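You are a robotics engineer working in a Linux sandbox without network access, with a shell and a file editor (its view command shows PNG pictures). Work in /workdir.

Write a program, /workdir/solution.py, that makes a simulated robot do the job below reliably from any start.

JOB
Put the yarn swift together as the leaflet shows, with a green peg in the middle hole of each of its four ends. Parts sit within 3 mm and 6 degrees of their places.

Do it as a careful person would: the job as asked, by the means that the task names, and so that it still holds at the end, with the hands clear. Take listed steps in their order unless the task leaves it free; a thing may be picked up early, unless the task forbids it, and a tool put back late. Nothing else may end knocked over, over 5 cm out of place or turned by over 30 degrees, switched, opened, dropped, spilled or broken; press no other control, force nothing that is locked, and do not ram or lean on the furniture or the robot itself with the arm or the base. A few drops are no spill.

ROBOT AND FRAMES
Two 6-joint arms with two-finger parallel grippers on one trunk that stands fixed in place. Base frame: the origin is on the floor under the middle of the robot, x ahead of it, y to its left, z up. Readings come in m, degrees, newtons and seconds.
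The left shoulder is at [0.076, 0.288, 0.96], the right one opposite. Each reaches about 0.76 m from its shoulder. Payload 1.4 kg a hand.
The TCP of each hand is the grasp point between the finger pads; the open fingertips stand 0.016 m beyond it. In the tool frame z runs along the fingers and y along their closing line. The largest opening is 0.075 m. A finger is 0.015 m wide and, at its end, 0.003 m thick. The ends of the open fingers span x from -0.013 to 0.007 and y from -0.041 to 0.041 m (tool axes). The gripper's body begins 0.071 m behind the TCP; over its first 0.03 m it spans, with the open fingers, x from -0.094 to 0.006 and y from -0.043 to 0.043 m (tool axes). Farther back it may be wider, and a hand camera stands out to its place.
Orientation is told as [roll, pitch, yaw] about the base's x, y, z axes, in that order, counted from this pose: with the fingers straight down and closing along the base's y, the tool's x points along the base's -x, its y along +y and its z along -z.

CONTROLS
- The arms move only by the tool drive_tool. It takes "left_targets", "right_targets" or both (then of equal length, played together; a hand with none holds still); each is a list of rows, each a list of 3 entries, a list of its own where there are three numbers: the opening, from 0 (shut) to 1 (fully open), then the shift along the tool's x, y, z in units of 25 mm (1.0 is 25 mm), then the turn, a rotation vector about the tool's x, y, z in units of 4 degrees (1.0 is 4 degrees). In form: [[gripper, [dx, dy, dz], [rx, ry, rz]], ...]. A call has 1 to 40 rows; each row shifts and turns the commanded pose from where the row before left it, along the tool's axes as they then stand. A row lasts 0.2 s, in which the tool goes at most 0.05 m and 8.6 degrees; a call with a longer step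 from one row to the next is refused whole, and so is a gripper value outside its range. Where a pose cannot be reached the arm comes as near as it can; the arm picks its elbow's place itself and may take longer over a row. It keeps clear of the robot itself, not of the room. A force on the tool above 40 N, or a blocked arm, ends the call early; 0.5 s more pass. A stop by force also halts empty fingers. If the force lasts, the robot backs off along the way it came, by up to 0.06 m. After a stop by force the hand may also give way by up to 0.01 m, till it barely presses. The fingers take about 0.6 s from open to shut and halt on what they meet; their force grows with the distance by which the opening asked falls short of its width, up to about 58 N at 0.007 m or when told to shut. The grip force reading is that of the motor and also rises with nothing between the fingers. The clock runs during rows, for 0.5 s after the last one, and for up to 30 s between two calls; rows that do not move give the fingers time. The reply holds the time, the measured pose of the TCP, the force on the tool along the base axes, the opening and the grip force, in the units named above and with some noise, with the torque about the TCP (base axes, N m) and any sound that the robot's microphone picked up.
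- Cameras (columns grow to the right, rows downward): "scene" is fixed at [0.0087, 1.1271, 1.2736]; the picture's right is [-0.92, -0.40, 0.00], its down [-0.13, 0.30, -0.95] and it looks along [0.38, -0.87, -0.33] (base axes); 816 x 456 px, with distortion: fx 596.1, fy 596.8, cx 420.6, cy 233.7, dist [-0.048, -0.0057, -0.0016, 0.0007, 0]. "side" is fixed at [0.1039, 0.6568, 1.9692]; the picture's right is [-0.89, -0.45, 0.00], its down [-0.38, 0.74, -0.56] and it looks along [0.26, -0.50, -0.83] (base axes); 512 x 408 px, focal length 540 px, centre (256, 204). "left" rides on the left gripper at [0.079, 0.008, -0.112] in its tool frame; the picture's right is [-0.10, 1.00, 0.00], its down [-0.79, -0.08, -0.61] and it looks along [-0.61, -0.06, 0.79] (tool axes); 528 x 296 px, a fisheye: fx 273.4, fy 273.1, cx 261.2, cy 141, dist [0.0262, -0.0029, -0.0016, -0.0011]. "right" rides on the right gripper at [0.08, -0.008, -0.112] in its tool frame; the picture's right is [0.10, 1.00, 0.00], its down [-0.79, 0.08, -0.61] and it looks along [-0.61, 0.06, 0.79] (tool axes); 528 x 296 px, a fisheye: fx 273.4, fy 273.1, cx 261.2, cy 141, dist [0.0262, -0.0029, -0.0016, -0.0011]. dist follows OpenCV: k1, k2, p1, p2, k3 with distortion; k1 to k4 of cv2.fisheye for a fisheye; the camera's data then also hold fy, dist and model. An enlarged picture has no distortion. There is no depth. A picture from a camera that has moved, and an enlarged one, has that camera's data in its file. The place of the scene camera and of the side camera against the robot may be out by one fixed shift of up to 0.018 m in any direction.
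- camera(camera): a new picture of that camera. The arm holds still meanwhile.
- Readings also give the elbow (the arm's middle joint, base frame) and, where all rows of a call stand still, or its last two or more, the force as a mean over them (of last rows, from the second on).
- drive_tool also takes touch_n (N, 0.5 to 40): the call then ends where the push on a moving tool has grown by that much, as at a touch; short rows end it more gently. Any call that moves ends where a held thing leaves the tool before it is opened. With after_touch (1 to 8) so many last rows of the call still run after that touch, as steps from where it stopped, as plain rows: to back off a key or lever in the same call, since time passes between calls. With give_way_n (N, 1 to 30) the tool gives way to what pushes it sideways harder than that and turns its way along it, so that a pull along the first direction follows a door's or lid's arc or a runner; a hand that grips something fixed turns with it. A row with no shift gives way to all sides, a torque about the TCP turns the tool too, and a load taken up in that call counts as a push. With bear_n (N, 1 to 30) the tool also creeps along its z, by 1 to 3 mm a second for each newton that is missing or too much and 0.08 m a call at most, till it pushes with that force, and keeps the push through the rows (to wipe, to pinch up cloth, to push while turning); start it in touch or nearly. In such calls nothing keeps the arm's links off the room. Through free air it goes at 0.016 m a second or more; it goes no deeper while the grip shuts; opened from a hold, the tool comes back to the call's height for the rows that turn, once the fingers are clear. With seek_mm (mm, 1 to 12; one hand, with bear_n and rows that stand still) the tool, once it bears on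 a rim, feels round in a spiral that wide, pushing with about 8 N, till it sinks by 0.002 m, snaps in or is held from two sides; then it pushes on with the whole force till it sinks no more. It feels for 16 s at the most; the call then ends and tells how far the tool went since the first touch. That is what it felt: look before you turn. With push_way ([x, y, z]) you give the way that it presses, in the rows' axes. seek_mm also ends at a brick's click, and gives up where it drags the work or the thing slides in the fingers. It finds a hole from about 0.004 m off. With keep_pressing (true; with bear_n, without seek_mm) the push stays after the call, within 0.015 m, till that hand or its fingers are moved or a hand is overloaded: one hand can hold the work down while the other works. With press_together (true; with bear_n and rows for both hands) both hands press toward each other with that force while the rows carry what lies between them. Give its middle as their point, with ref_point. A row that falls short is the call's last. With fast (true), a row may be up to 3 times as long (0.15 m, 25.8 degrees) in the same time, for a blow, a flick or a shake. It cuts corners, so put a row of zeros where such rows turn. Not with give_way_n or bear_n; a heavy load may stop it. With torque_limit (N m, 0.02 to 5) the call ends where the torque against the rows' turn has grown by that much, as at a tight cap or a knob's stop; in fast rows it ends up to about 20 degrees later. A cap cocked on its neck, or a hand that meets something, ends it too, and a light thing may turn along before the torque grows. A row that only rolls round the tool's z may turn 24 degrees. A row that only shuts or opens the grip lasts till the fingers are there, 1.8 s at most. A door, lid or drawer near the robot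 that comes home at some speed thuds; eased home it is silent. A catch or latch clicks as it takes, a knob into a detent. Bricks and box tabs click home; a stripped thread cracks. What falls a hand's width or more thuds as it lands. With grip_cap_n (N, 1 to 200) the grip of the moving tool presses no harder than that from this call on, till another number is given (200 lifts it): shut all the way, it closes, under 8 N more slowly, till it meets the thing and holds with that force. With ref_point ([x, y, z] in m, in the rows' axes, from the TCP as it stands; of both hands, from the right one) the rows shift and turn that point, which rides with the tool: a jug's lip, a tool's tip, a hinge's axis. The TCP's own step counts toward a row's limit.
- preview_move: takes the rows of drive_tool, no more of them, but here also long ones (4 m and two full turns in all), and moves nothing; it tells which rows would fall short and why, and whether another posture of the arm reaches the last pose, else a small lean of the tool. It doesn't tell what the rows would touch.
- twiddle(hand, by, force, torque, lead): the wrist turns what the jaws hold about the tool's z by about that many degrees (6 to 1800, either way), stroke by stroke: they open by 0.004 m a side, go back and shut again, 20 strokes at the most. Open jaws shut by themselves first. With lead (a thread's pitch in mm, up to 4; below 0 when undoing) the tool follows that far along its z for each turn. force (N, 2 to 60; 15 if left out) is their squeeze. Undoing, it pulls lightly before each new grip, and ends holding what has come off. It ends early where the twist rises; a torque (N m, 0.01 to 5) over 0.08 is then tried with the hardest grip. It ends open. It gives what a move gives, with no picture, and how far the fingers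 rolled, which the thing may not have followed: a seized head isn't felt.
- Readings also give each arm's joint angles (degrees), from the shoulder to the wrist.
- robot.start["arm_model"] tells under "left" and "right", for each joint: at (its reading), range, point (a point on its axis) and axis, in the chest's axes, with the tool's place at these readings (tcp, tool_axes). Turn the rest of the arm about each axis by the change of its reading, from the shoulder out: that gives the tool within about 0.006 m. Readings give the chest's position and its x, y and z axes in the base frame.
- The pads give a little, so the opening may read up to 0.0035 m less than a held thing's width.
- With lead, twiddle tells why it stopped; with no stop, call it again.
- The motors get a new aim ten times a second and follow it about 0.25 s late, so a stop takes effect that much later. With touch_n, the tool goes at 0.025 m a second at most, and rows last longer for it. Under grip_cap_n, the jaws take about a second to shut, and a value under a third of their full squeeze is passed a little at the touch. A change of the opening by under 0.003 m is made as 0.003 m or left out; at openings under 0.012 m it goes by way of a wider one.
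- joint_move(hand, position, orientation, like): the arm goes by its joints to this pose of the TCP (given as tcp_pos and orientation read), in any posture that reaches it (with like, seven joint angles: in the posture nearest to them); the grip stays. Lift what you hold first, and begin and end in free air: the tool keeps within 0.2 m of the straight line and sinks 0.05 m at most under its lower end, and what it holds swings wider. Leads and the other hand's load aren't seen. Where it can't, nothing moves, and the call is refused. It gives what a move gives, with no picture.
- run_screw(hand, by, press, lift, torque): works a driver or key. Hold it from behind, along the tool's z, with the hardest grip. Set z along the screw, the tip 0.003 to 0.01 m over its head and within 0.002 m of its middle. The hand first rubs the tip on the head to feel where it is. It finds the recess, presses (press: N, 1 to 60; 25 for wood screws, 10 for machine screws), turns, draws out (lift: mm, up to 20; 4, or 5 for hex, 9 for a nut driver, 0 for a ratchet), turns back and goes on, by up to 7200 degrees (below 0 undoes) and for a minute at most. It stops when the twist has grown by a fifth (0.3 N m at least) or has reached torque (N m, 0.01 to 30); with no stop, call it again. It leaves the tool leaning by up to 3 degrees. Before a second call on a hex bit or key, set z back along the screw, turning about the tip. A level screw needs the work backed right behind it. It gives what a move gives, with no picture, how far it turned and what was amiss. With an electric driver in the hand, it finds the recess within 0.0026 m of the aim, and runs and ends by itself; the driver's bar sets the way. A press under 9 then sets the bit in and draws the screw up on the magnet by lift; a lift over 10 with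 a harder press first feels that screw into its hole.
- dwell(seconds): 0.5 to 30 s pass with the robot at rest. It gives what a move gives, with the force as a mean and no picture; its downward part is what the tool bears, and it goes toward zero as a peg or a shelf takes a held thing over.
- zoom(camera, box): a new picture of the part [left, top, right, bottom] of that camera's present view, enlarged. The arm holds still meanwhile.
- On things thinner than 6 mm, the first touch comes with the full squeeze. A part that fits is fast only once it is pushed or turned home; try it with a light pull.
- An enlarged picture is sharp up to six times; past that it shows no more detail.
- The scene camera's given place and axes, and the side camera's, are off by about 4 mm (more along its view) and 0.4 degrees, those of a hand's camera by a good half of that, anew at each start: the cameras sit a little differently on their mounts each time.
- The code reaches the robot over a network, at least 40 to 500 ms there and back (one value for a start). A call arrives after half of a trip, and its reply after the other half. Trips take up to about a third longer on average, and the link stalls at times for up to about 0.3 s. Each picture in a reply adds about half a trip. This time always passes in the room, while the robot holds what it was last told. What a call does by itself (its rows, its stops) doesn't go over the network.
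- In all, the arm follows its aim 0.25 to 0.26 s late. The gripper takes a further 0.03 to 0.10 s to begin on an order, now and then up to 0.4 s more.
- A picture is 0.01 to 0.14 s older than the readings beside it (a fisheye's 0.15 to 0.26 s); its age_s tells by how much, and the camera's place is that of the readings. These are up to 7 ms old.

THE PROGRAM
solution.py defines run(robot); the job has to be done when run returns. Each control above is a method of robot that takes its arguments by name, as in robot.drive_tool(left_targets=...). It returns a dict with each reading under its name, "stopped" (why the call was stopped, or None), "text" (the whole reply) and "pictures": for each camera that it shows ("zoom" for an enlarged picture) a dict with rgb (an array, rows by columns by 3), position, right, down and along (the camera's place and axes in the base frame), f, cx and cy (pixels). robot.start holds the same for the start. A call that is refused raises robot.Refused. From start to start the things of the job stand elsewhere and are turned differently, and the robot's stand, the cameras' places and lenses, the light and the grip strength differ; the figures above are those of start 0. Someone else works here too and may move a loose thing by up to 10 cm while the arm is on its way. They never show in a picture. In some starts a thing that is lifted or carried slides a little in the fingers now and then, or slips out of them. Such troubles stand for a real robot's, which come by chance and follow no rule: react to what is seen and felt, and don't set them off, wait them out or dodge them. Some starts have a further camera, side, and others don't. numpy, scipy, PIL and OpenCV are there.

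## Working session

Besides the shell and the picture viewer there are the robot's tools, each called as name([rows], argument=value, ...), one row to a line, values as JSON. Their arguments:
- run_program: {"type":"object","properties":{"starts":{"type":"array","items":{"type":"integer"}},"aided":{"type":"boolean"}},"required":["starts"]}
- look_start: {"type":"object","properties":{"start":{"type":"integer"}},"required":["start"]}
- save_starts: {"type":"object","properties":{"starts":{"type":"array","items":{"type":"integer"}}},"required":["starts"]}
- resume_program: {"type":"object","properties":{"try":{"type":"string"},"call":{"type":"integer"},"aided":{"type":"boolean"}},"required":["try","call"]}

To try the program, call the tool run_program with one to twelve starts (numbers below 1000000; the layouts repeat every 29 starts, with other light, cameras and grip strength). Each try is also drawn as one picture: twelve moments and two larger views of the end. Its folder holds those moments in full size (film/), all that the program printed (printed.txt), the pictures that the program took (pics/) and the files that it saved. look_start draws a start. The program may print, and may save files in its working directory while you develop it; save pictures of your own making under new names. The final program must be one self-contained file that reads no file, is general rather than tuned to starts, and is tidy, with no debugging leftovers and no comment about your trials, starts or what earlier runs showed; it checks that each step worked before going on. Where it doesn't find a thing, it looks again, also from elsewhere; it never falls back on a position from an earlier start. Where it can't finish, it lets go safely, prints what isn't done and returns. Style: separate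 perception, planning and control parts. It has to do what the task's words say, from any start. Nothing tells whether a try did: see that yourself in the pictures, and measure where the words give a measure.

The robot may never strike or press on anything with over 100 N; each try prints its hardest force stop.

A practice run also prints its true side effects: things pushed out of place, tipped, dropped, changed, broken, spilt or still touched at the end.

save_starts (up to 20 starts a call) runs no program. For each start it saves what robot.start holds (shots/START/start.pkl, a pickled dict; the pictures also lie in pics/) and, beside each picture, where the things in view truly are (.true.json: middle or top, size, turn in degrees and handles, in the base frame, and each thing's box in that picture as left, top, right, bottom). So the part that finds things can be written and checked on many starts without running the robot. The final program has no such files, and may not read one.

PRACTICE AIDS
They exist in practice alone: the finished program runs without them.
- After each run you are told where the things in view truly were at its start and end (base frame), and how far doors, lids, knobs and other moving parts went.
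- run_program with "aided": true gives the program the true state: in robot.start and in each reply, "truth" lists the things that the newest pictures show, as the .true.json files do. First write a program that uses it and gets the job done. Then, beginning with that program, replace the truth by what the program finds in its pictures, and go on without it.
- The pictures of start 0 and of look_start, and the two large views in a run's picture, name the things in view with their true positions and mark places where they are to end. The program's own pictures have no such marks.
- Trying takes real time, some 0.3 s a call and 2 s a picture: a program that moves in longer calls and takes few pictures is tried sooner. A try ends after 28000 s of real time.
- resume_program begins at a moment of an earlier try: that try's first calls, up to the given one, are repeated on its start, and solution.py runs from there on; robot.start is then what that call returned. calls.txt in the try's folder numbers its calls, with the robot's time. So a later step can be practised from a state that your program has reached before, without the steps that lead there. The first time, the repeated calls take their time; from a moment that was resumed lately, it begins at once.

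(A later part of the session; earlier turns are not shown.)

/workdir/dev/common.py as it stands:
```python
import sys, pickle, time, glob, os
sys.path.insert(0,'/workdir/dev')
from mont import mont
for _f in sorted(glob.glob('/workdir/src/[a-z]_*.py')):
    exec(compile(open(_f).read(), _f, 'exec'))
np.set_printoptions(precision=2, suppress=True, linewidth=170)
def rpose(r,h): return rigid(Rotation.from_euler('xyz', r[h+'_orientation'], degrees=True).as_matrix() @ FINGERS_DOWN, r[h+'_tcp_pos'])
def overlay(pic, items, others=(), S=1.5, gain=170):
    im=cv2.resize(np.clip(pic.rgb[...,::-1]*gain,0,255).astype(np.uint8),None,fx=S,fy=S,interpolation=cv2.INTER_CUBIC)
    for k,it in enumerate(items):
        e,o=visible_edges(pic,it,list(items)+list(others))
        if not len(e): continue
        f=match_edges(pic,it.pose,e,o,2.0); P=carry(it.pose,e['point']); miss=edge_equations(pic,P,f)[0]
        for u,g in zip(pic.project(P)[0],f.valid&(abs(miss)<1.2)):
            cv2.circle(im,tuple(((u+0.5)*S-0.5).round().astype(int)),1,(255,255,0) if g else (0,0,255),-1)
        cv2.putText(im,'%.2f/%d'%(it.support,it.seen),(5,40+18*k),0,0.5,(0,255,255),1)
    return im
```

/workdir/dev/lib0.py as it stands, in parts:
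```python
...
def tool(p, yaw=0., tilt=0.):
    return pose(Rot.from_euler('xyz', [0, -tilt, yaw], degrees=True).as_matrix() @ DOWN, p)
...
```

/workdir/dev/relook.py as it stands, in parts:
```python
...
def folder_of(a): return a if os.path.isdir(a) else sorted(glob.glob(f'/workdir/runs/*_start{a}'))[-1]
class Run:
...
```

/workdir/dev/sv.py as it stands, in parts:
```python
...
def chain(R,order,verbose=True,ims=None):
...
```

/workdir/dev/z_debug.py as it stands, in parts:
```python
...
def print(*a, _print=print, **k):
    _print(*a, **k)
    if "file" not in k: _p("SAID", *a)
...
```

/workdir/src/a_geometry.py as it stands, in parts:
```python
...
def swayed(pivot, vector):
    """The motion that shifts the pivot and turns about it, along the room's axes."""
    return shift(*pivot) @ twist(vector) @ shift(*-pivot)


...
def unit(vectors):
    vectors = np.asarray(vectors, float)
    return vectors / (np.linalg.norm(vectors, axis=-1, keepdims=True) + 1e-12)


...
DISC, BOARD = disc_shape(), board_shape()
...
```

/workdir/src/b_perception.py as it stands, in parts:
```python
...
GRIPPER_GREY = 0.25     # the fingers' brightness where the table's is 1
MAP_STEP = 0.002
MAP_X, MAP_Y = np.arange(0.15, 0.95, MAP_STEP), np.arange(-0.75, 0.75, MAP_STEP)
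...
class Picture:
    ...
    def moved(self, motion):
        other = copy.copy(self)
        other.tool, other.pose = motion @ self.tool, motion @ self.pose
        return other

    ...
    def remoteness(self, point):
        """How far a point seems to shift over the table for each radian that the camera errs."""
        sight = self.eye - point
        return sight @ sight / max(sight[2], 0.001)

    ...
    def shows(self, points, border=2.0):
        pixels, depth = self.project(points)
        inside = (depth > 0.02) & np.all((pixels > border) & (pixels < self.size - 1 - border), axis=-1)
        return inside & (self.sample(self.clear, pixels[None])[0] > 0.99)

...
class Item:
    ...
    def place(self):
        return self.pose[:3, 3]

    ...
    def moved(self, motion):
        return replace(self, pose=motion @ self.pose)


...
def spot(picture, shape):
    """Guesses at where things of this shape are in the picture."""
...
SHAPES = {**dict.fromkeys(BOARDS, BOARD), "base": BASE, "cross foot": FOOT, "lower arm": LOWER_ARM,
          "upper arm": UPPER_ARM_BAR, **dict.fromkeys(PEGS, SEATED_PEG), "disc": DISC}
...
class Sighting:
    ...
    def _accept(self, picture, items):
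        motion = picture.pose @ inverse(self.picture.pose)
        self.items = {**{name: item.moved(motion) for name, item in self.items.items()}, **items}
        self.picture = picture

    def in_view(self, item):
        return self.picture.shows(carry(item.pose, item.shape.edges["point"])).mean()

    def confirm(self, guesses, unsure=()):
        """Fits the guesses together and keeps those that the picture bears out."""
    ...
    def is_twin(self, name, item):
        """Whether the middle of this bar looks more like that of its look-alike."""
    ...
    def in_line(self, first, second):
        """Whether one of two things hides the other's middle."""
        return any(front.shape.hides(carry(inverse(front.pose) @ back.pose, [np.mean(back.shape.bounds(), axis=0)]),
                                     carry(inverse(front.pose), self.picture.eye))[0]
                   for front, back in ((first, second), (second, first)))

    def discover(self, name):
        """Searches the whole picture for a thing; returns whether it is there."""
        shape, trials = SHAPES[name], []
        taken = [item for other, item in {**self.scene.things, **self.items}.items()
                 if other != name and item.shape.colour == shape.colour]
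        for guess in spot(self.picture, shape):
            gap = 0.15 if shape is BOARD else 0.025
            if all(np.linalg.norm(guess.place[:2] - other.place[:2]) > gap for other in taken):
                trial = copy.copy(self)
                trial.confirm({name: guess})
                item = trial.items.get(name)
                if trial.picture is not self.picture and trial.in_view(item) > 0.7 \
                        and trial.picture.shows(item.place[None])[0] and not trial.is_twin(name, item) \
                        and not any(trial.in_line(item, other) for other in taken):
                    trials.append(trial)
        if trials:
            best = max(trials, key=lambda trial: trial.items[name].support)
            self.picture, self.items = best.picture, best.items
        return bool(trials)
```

View /workdir/dev/m1.png

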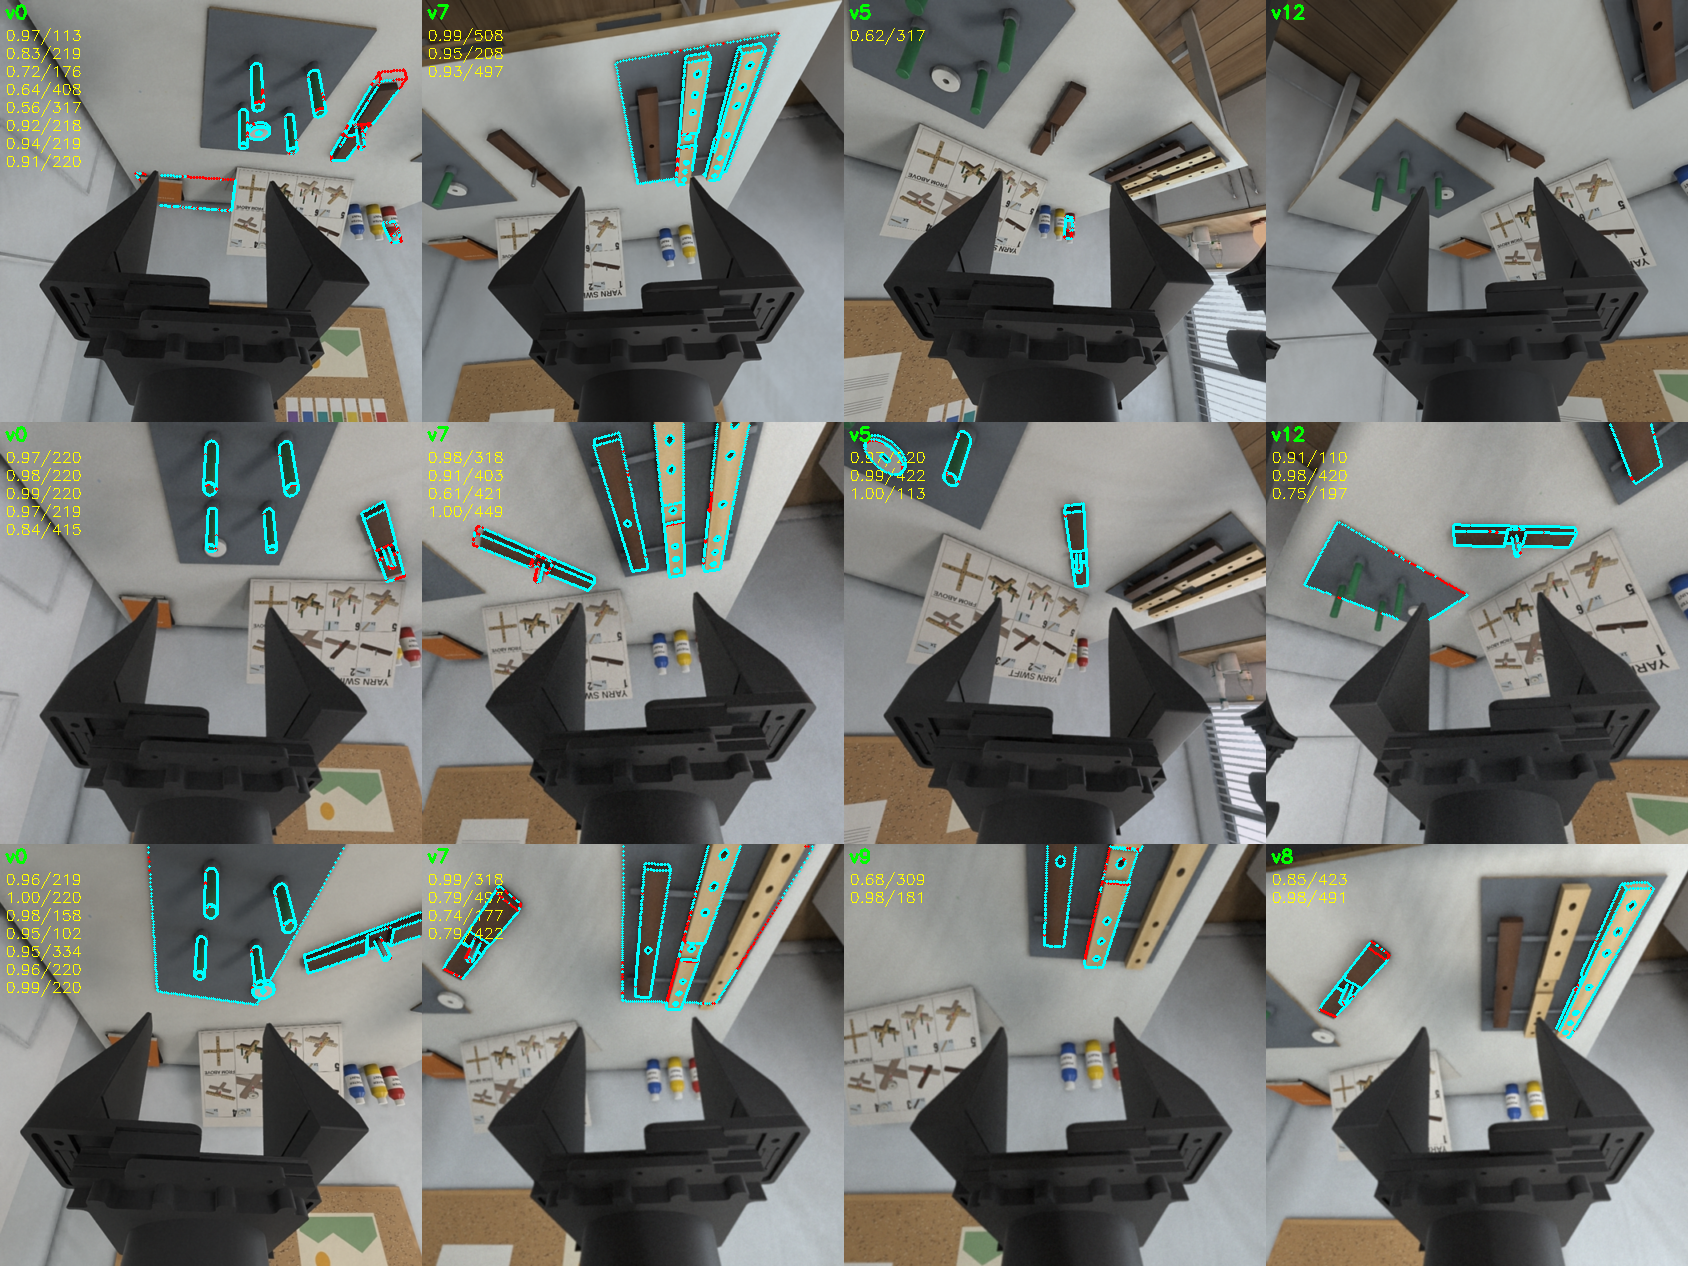

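```bash
cd /workdir; python3 - <<'EOF'
p='src/b_perception.py'; s=open(p).read()
old=s[s.index("    def discover(self, name):"):]
new='''    def _tilts(self):
        """The picture with its camera as told and, while that is in much doubt, tilted either way."""
        sizes, axes = np.linalg.eigh(self.picture.doubt[3:5, 3:5])
        step = np.r_[0, 0, 0, np.sqrt(sizes[-1]) * axes[:, -1], 0]
        counts = (0, 1, -1, 2, -2) if sizes[-1] > np.radians(2)**2 else (0,)
        return [self.picture.moved(swayed(self.picture.tool[:3, 3], count * step)) for count in counts]

    def discover(self, name):
        """Searches the whole picture for a thing; returns whether it is there."""
        shape, best = SHAPES[name], (SURE_SUPPORT, None)
        taken = [item for other, item in {**self.scene.things, **self.items}.items()
                 if other != name and item.shape.colour == shape.colour]
        gap = 0.15 if shape is BOARD else 0.025 if shape.boxes else 0.05
        for picture in self._tilts():
            for guess in spot(picture, shape):
                trial = copy.copy(self)
                trial._accept(picture, {})
                if picture.remoteness(guess.place) > FARTHEST_VIEW or trial.in_view(guess) < 0.4 \\
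                        or any(np.linalg.norm(guess.place[:2] - other.place[:2]) < gap for other in taken):
                    continue
                trial.confirm({name: guess})
                item = trial.items.get(name)
                if trial.picture is not picture and item.support > best[0] and trial._plainly_shows(name, taken):
                    best = item.support, trial
            if best[0] > 0.92:
                break
        if best[1]:
            self.picture, self.items = best[1].picture, best[1].items
        return bool(best[1])

    def _plainly_shows(self, name, alike):
        """Whether enough of a thing is in view to tell it from its look-alikes."""
        item = self.items[name]
        return self.in_view(item) > (0.5 if item.shape is BOARD else 0.7) and self.picture.shows(item.place[None])[0] \\
            and not any(self.in_line(item, other) for other in alike) and not self.is_twin(name, item)
'''
s=s.replace(old,new)
s=s.replace('''MAP_STEP = 0.002''','''SURE_SUPPORT, FARTHEST_VIEW = 0.76, 0.85    # what it takes to believe in a thing at first sight
MAP_STEP = 0.002''')
open(p,'w').write(s)
EOF
cd dev;  (ORDER='[0,7,5,12,2,9,1,8]' timeout 550 python3 sv.py 29 30 31 32 33 > a.txt &  ORDER='[0,7,5,12,2,9,1,8]' timeout 550 python3 sv.py 34 35 36 37 38 > b.txt; wait; cat a.txt b.txt)
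```

```text
  v0 r 2.0s *B193/5 *p199/7 *p299/5 *p396/6 *p494/4 | [-2.4 -0.5  1.1]
  v7 l 4.7s *B285/1 *ft84/2 *lo98/1 *up80/1 | [ 1.9  0.3 -0.6]
  v5 r 3.2s p373/4 *ba95/4 | [-1.9 -0.5  1.8]
  v12 l 1.4s ft98/2 lo95/1 up98/1 ba95/3 | [ 2.1  0.3 -1.6]
  v2 r 0.7s p199/6 p295/5 p397/5 p487/3 ba90/5 *di89/6 | [-1.6 -0.3  1.8]
  v9 l 0.9s ft93/2 lo99/1 up80/1 ba94/1 | [ 2.4  0.2 -1.5]
  v1 r 0.0s  | [-1.7 -0.2  2. ]
  v8 l 0.0s  | [ 2.4  0.2 -1.5]
032_start29 missing [] dup 1 worst [(4, 'di'), (4, 'p1'), (4, 'p2')]
  v0 r 9.0s *B192/13 *ba89/19 *p195/15 *p295/13 *p394/8 *p486/4 | [ 1.9  0.8 -1.5]
  v7 l 4.4s *B298/20 *ft99/22 *lo97/32 *up97/25 | [ 4.  -0.  -0.6]
  v5 r 1.3s ba89/3 p190/4 p290/3 p493/3 *di99/5 | [ 2.4 -0.7 -5.5]
  v12 l 0.4s ft99/4 lo55/17 | [ 4.4 -2.1 -7.7]
  v2 r 0.5s ba99/4 p194/3 p294/4 di92/3 | [ 2.7 -1.1 -6.3]
  v9 l 0.5s ft98/1 lo99/2 up96/2 | [ 4.5 -1.9 -7.6]
  v1 r 0.1s p394/3 p496/4 | [ 2.7 -1.2 -6.5]
  v8 l 0.0s  | [ 4.5 -1.9 -7.6]
032_start30 missing [] dup 0 worst [(4, 'p2'), (4, 'p4'), (6, 'ba')]
  v0 r 2.2s *B198/3 *p199/3 *p298/5 *p398/4 *p495/4 | [-7.   0.4 -0.7]
  v7 l 5.7s *B295/11 *ft99/10 *lo92/11 *up98/13 | [ 2.   1.3 -2.6]
  v5 r 1.5s p189/1 p298/1 p398/0 p498/1 *ba92/1 *di99/0 | [-6.8 -0.2 -2.1]
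  v12 l 2.5s ft98/4 ba97/5 | [ 2.8  1.7 -2.1]
  v2 r 0.3s p199/1 p299/4 p399/3 p499/4 di99/3 | [-6.9 -0.2 -2.1]
  v9 l 1.6s ft99/1 lo94/1 up99/1 ba95/1 | [ 3.5  2.1 -1.2]
  v1 r 0.1s  | [-7.   0.1 -1.7]
  v8 l 0.0s  | [ 3.5  2.1 -1.2]
032_start31 missing [] dup 1 worst [(2, 'p3'), (2, 'p4'), (2, 'up')]
  v0 r 2.6s *B194/4 *p199/4 *p298/5 *p398/4 *p492/4 | [-0.5  0.2 -0.3]
  v7 l 5.4s *B294/29 *ba93/34 *ft97/30 *lo98/29 *up92/31 | [ 0.6 -1.5  3.1]
  v5 r 1.0s p199/9 p299/8 p399/9 p497/8 ba57/12 | [0.4 0.3 0.1]
  v12 l 0.8s ba99/8 ft99/7 lo98/7 | [0.1 0.  6.5]
  v2 r 0.6s p199/9 p299/7 p399/9 p499/7 *di97/4 | [0.3 0.4 0.2]
  v9 l 1.7s ba87/9 ft99/3 lo99/2 up87/5 | [1.  0.3 7.3]
  v1 r 0.1s  | [0.1 0.7 0.6]
  v8 l 0.0s  | [1.  0.3 7.3]
032_start32 missing [] dup 1 worst [(6, 'p1'), (7, 'p3'), (9, 'ba')]
  v0 r 8.1s *B197/10 *p199/7 *p298/10 *p398/9 *p491/12 | [ 0.9  0.3 -0.7]
  v7 l 2.8s *B295/7 *ft95/7 *lo99/7 | [ 1.   1.3 -2.6]
  v5 r 2.2s p393/3 p499/5 *ba95/5 | [1.6 1.4 2.2]
  v12 l 1.0s ft96/1 lo94/1 ba98/1 | [ 1.5  1.  -4. ]
  v2 r 0.5s p198/2 p298/2 p399/2 p498/2 *di95/3 | [2.  0.9 1.4]
  v9 l 1.3s ft98/0 lo99/1 ba93/1 *up90/0 | [ 1.7  0.9 -3.8]
  v1 r 0.0s  | [1.9 1.  1.5]
  v8 l 0.0s  | [ 1.7  0.9 -3.8]
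032_start33 missing [] dup 1 worst [(2, 'p1'), (2, 'p3'), (2, 'p4')]
  v0 r 3.3s *B199/5 *ba87/8 *p198/5 *p299/6 *p399/3 *p490/2 | [-0.  -1.3  2.5]
  v7 l 4.0s *B298/1 *ft96/2 *lo99/1 *up99/1 | [ 2.2 -0.8  1.6]
  v5 r 0.4s ba97/2 p299/4 | [ 0.5 -1.   3.8]
  v12 l 0.9s ft99/4 lo99/4 up99/4 | [ 2.7 -1.   0.8]
  v2 r 0.5s ba78/3 p199/2 p299/3 p399/2 p499/1 | [ 0.7 -1.2  3.5]
  v9 l 0.9s ft98/1 lo98/2 up99/1 | [ 3.  -0.8  1.3]
  v1 r 0.1s  | [ 0.7 -1.2  3.5]
  v8 l 0.2s  | [ 3.  -0.8  1.3]
032_start34 missing ['di'] dup 1 worst [(3, 'p2'), (3, 'p3'), (4, 'ba')]
  v0 r 2.8s *B187/7 *p199/5 *p299/5 *p397/5 *p497/5 | [-6.5 -1.2  3.4]
  v7 l 7.6s *B290/4 *ba96/4 *ft89/3 *lo94/4 *up99/6 | [ 3.7 -0.6  1.6]
  v5 r 1.5s p199/5 p398/3 p499/3 ba93/2 *di99/4 | [-6.4 -1.9  2.6]
  v12 l 0.3s ba97/3 ft97/2 | [ 3.7 -0.6  1.5]
  v2 r 0.3s p199/4 p398/3 di98/4 | [-6.4 -1.9  2.7]
  v9 l 0.8s ba94/1 ft98/1 lo93/2 up98/3 | [ 4.  -0.5  1.8]
  v1 r 0.1s p298/4 | [-6.6 -1.9  2.7]
  v8 l 0.0s  | [ 4.  -0.5  1.8]
032_start35 missing [] dup 1 worst [(3, 'up'), (5, 'B1'), (5, 'p2')]
  v0 r 2.0s *B193/13 *p198/7 *p295/9 *p396/10 *p494/4 | [-3.6  0.4 -0.9]
  v7 l 6.0s *B299/6 *ba94/12 *ft97/7 *lo99/6 *up91/6 | [-0.2 -0.2  0.3]
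  v5 r 0.6s p396/2 ba99/1 *di99/4 | [-3.7 -0.8 -3.4]
  v12 l 1.5s ba99/1 ft88/2 | [ 0.3 -0.8 -1.2]
  v2 r 0.2s p288/3 p399/1 di97/4 | [-3.6 -0.9 -3.4]
  v9 l 1.5s ba89/3 ft94/2 lo99/2 up98/1 | [ 0.7 -0.7 -1. ]
  v1 r 0.2s p199/3 p497/4 | [-3.6 -1.  -3.4]
  v8 l 0.0s  | [ 0.6 -0.8 -1.1]
032_start36 missing [] dup 1 worst [(4, 'p2'), (4, 'p4'), (9, 'B1')]
  v0 r 4.6s *B197/12 *ba94/6 *p199/8 *p296/5 *p396/6 *p496/7 *di91/10 | [ 0.6  1.1 -1.8]
  v7 l 9.5s ba71/7 *B293/3 *ft98/6 *lo78/5 *up95/7 | [ 0.9 -1.4  0.5]
  v5 r 0.9s ba95/6 p496/8 di99/10 | [ 0.9  1.1 -1.6]
  v12 l 0.4s ba99/2 ft96/2 | [ 1.8 -0.9  1. ]
  v2 r 0.2s p199/4 p497/3 di97/5 | [ 0.6  1.4 -1. ]
  v9 l 0.5s ft98/2 lo73/2 up99/2 | [ 2.4 -0.8  1.5]
  v1 r 0.1s p299/3 p395/3 | [ 0.4  1.6 -0.7]
  v8 l 0.0s  | [ 2.4 -0.8  1.5]
032_start37 missing [] dup 1 worst [(4, 'p3'), (6, 'B2'), (8, 'B1')]
  v0 r 5.4s *B196/10 *ba85/10 *p199/10 *p299/9 *p399/7 *p496/7 | [-3.1  1.3 -2.7]
  v7 l 4.0s *B299/9 *ft97/8 *lo92/9 *up94/10 | [ 0.2  0.2 -0.4]
  v5 r 0.9s ba69/3 p197/4 p285/4 p390/4 | [-2.6  1.8 -1.5]
  v12 l 1.1s ba97/1 ft88/1 | [ 0.4 -0.4 -2.5]
  v2 r 0.6s ba83/0 p199/1 p297/2 p399/1 *di85/1 | [-2.5  2.  -1.4]
  v9 l 0.4s ft99/1 lo97/2 up97/1 | [ 0.6 -0.4 -2.5]
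  v1 r 0.1s p499/1 | [-2.6  2.1 -1.4]
  v8 l 0.0s  | [ 0.6 -0.4 -2.5]
032_start38 missing [] dup 1 worst [(2, 'p4'), (2, 'up'), (4, 'B2')]
```

```bash
cd /workdir/dev; cat > sv2.py <<'EOF'
"""sv2.py starts : survey chains with the believed errors drawn far off"""
from sv import *
import sv
rng=np.random.default_rng(int(os.environ.get('SEED',0)))
for s in sys.argv[1:]:
    R=Run(folder_of(f'/workdir/runs/032_start{s}'))
    b=chain(R,[0,7,5,12,2,9,3,10],False); est={a.side:a.errors.copy() for a in b.arms}
    first=sorted(R.files)[0]; inner=R.builder
    for trial in range(3):
        def builder(n,inner=inner):
            b,L=inner(n)
            if n==first and not getattr(R,'done',0):
                R.done=1
                for a in b.arms:
                    sl=b.reckoning.slots[a.side]; e=1.3*rng.multivariate_normal(np.zeros(18),b.reckoning.covariance[np.ix_(sl,sl)]); e[12:]=0
                    a.errors=est[a.side]-e; a.errors[12:]=0; print('   ',a.side,e[:6].round(1),end='')
                print()
            return b,L
        R.builder=builder; R.done=0
        chain(R,[0,7,5,12,2,9],bool(os.environ.get('V')))
EOF
(timeout 3000 python3 sv2.py 29 30 31 32 33 34 35 36 37 38 > a.txt 2>&1 &) ; cd ..; sed -n '/STEP cross foot/,$p' runs/027_start4/trace.txt | cut -c1-150 | head -40; sed -n '/STEP disc/,$p' runs/027_start7/trace.txt | cut -c1-150 | head;  head -30 runs/027_start8/trace.txt | cut -c1-250
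```

```text
STEP cross foot #32 seat [0.512 -0.043 0.749] yaw 90 errors [-0.0 -0.1 -0.1 1.8 1.0 -3.6][6 -4 0] [-0.1 0.6 -0.4 1.7 1.2 1.9][9 -1 3]
TAKE cross foot #32 t=69.1 left tilt 35 x-48 spins 0 180 cost 8 at [0.581 0.254 0.763]
     jaw 52 -> 52.1
  #36 l ft99 lo97 up99 W[1 2] grasp[-2.4 3.8 64.8][-0.0 0.3 -0.3]
     nudge err[3.5 0.5 3.6] lag[2.1 -1.1 0.2] F[1 1 1] w52.1
  #38 l ft84 lo91 W[1 2] grasp[3.0 0.1 28.8][-0.3 -0.3 0.0]
     nudge err[0.8 -0.8 0.6] lag[-0.5 -1.3 -2.6] F[-1 0 0] w52.1
  #40 l 
   > lose cross foot [582.0 251.9 763.0]
SAID Trying again: the cross foot is not where it was.
   > recover
   > search cross foot
  #44 l lo99 up94 ft98 W[1 2] grasp[-100.6 19.1 233.6][1.0 5.1 -11.9]
      ft[0.583 0.252 0.763]y7l0.2
TAKE cross foot #44 t=92.3 left tilt 35 x-48 spins 0 180 cost 8 at [0.583 0.252 0.763]
     jaw 52 -> 52.1
  #47 l lo96 up99 ft99 W[1 2] grasp[-1.7 2.7 66.9][-0.2 0.0 0.1]
     nudge err[3.8 -0.5 2.7] lag[2.1 -1.4 -0.9] F[0 0 2] w52.1
  #49 l lo93 ft90 W[1 2] grasp[3.5 -0.8 27.8][-0.2 -0.1 0.1]
     nudge err[0.7 -0.5 0.0] lag[-0.7 -1.0 -2.9] F[1 -0 0] w52.1
  #51 l 
   > lose cross foot [582.5 251.9 763.1]
SAID Trying again: the cross foot is not where it was.
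   > recover
   > search cross foot
  #55 l lo99 up95 ft99 W[2 2] grasp[-100.7 19.8 234.3][0.7 5.1 -12.0]
      ft[0.583 0.252 0.763]y7l0.2
TAKE cross foot #55 t=110.4 left tilt 35 x-48 spins 0 180 cost 8 at [0.583 0.252 0.763]
     jaw 52 -> 52.1
  #58 l lo97 up98 ft99 W[2 2] grasp[-1.4 2.1 65.9][-0.2 0.3 -0.2]
     nudge err[2.6 -0.0 3.9] lag[1.8 -1.4 -0.1] F[1 1 0] w52.1
  #60 l lo93 ft93 W[2 2] grasp[2.2 -0.2 29.3][0.0 -0.3 0.1]
     nudge err[0.5 -0.4 0.3] lag[-0.1 -1.4 -2.9] F[-2 0 1] w52.1
  #62 l 
   > lose cross foot [582.8 252.0 763.0]
SAID Trying again: the cross foot is not where it was.
   > recover
   > search cross foot
  #66 l lo99 up94 ft99 W[2 2] grasp[-100.3 20.3 232.1][1.0 5.4 -12.0]
      ft[0.583 0.252 0.763]y7l0.1
STEP disc #100 seat [0.368 0.001 0.764] yaw 59 errors [-0.2 0.4 -0.4 0.5 -0.8 -1.4][2 1 -1] [0.2 1.8 1.0 -5.1 -1.9 -2.7][-7 -2 18]
SAID Not finished: the disc is out of reach.
END real 236s cpu 30s calls 101
   > survey
  #3 r ba62 p199 p299 p395 di94 W[-6 -6]
      ba[0.934 0.470 0.760]y44l0.1 p1[0.393 -0.312 0.764]y-1l0.6 p2[0.306 -0.203 0.764]y-1l0.2 p3[0.403 -0.214 0.764]y-1l0.4 di[0.516 -0.167 0.746]y-1l0.0
  #6 l ft99 lo79 up99 W[3 1]
      ft[0.414 0.316 0.756]y-7l1.8 lo[0.418 0.396 0.762]y-7l1.1 up[0.425 0.474 0.765]y-6l0.2
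  #9 r p398 di99 W[-7 -7]
      
  #12 l ft95 lo98 W[4 -0]
      
  #15 r di99 W[-5 -1]
      
  #18 l ft99 lo96 up98 W[2 0]
      
  #21 r p199 p298 B197 p497 W[-5 -3]
      B1[0.399 -0.269 0.746]y-5l0.4 p4[0.298 -0.301 0.764]y0l0.7
  #24 l B299 W[-1 1]
      B2[0.414 0.396 0.746]y-7l0.1
STEP base #24 seat [0.935 0.500 0.760] yaw 45 errors [0.0 -0.2 0.0 1.2 -0.8 1.4][6 4 -2] [-0.0 0.3 0.0 0.6 1.5 -0.4][4 -6 -0]
STEP cross foot #24 seat [0.935 0.500 0.749] yaw 135 errors [0.0 -0.2 0.0 1.2 -0.8 1.4][6 4 -2] [-0.0 0.3 0.0 0.6 1.5 -0.4][4 -6 -0]
SAID Not finished: the cross foot is out of reach.
END real 105s cpu 21s calls 25
```

```bash
cd /workdir/dev; python3 relook.py s../runs/027_start4 38 40:-1 40:0 s../runs/033_start10 171 173 179
```

```text
38 ['cross foot', 'lower arm'] 1 0.84/303 0.91/272
40 [] 0 Traceback (most recent call last):
  File "/workdir/dev/relook.py", line 35, in <module>
    p,items,others,(q,res)=fits[int(a.split(':')[1])]; im=overlay(q,res,others,S=1)
                           ~~~~^^^^^^^^^^^^^^^^^^^^^^
IndexError: list index out of range
```

View /workdir/dev/m1.png

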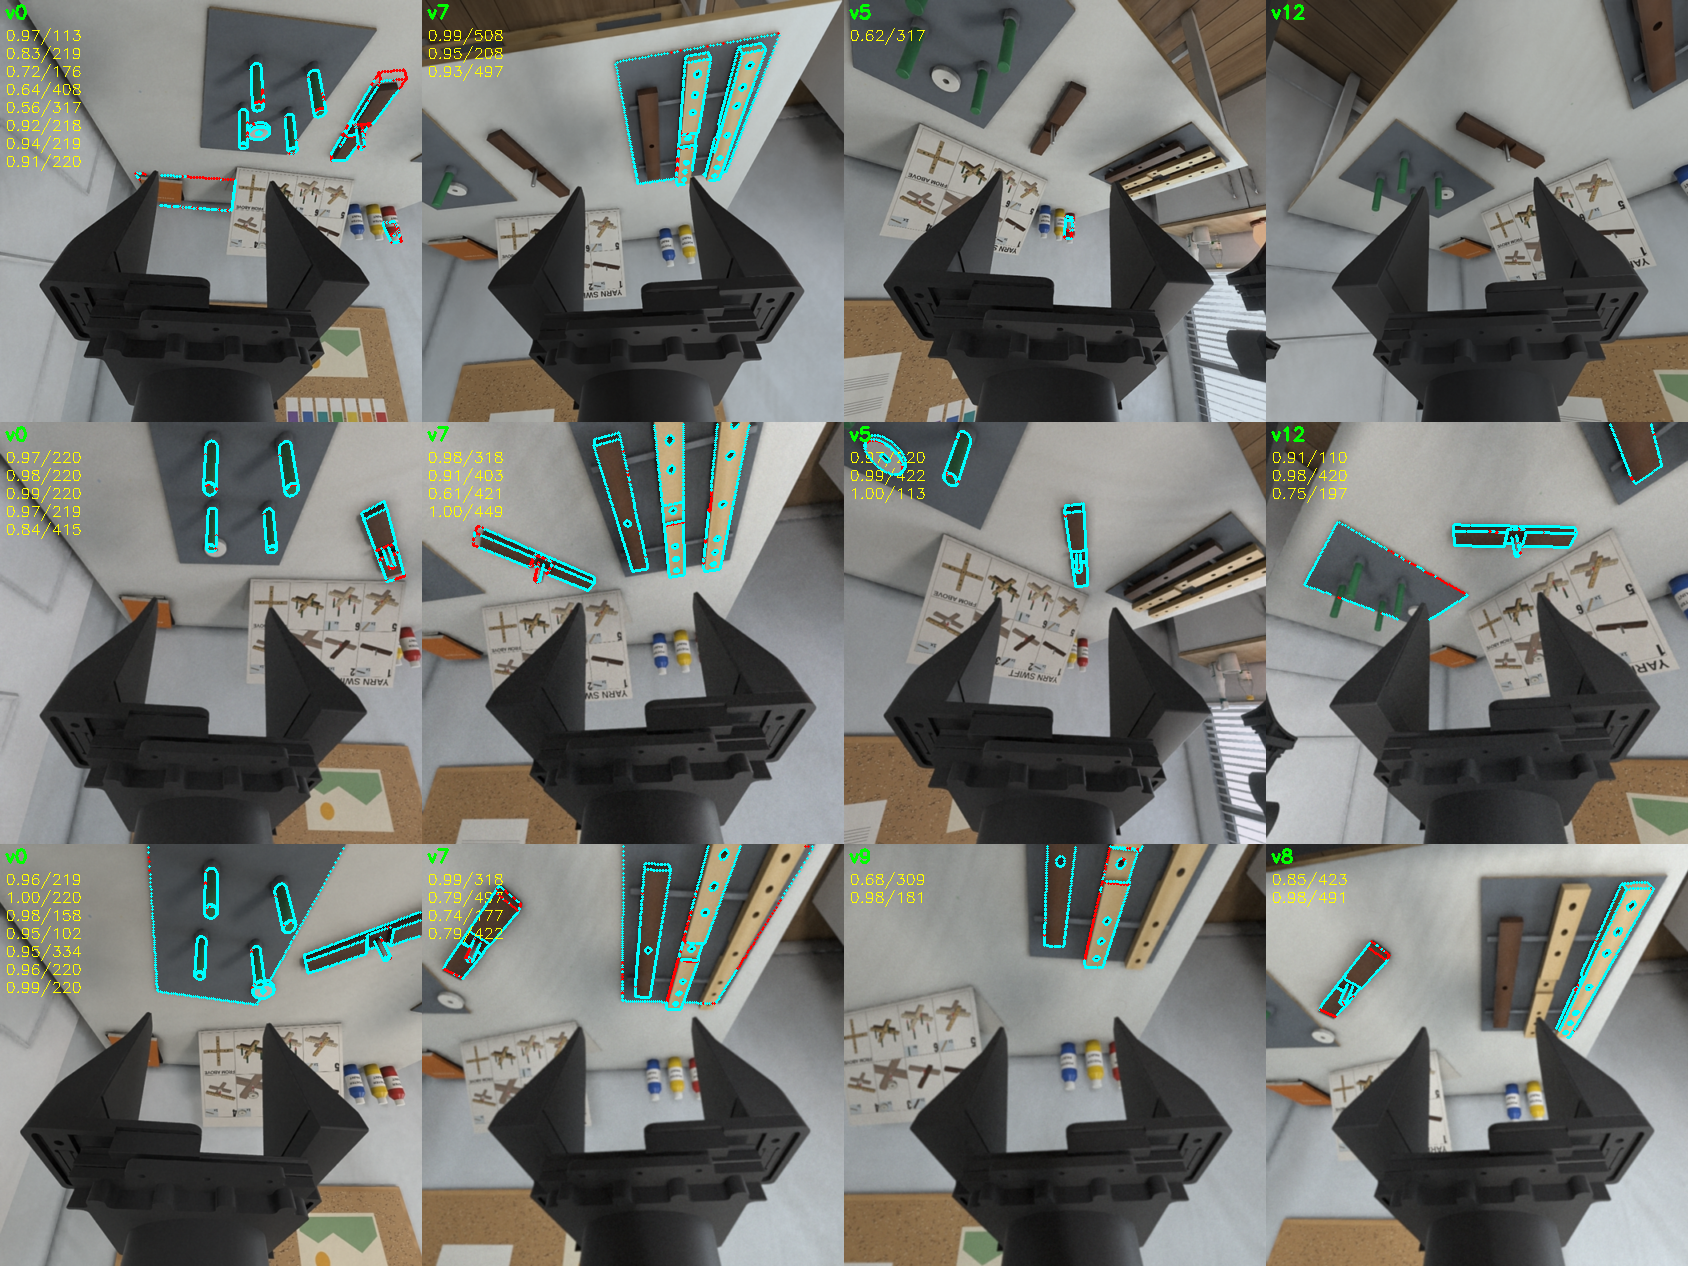

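```bash
cd /workdir; python3 - <<'EOF'
p='src/b_perception.py'; s=open(p).read()
s=s.replace('''        sight = self.eye - point
        return sight @ sight / max(sight[2], 0.001)''','''        sight = self.eye - point
        return np.linalg.norm(sight) / max(unit(sight)[2], 0.4)''')
open(p,'w').write(s)
EOF
cd dev; python3 relook.py s../runs/027_start4 38 40 s../runs/033_start10 171 173:0 176 179
```

```text
38 ['cross foot', 'lower arm', 'upper arm'] 1 0.84/303 0.91/272 0.97/293
40 ['cross foot', 'lower arm', 'upper arm'] 1 0.89/313 0.83/190 0.93/221
171 [] 7 0.41/142 0.00/113 0.00/7 0.21/385 0.02/348 0.00/181 0.16/194 0.00/220 | 0.04/204 | 0.00/210 | 0.00/220 | 0.02/220 | 0.42/141 0.20/98 0.00/5 0.00/115 0.20/378 0.03/342 0.00/167 0.03/220
173 [] 19 0.00/219 | 0.00/188 | 0.00/188 | 0.00/179 | 0.00/169 | 0.00/194 0.00/195 0.00/144 0.00/189
176 ['first peg', 'fourth peg', 'second peg', 'third peg'] 7 1.00/148 1.00/217 0.96/194 1.00/220 | 1.00/219 | 0.96/151 | 1.00/220 | 0.96/194 | 0.98/150 0.96/194 1.00/220 1.00/220
179 [] 19 0.34/219 | 0.00/219 | 0.00/192 | 0.00/218 | 0.00/219 | 0.13/123 0.00/219 0.00/218 0.00/6 0.15/112 0.10/353 0.09/429 0.16/192 0.28/195
```

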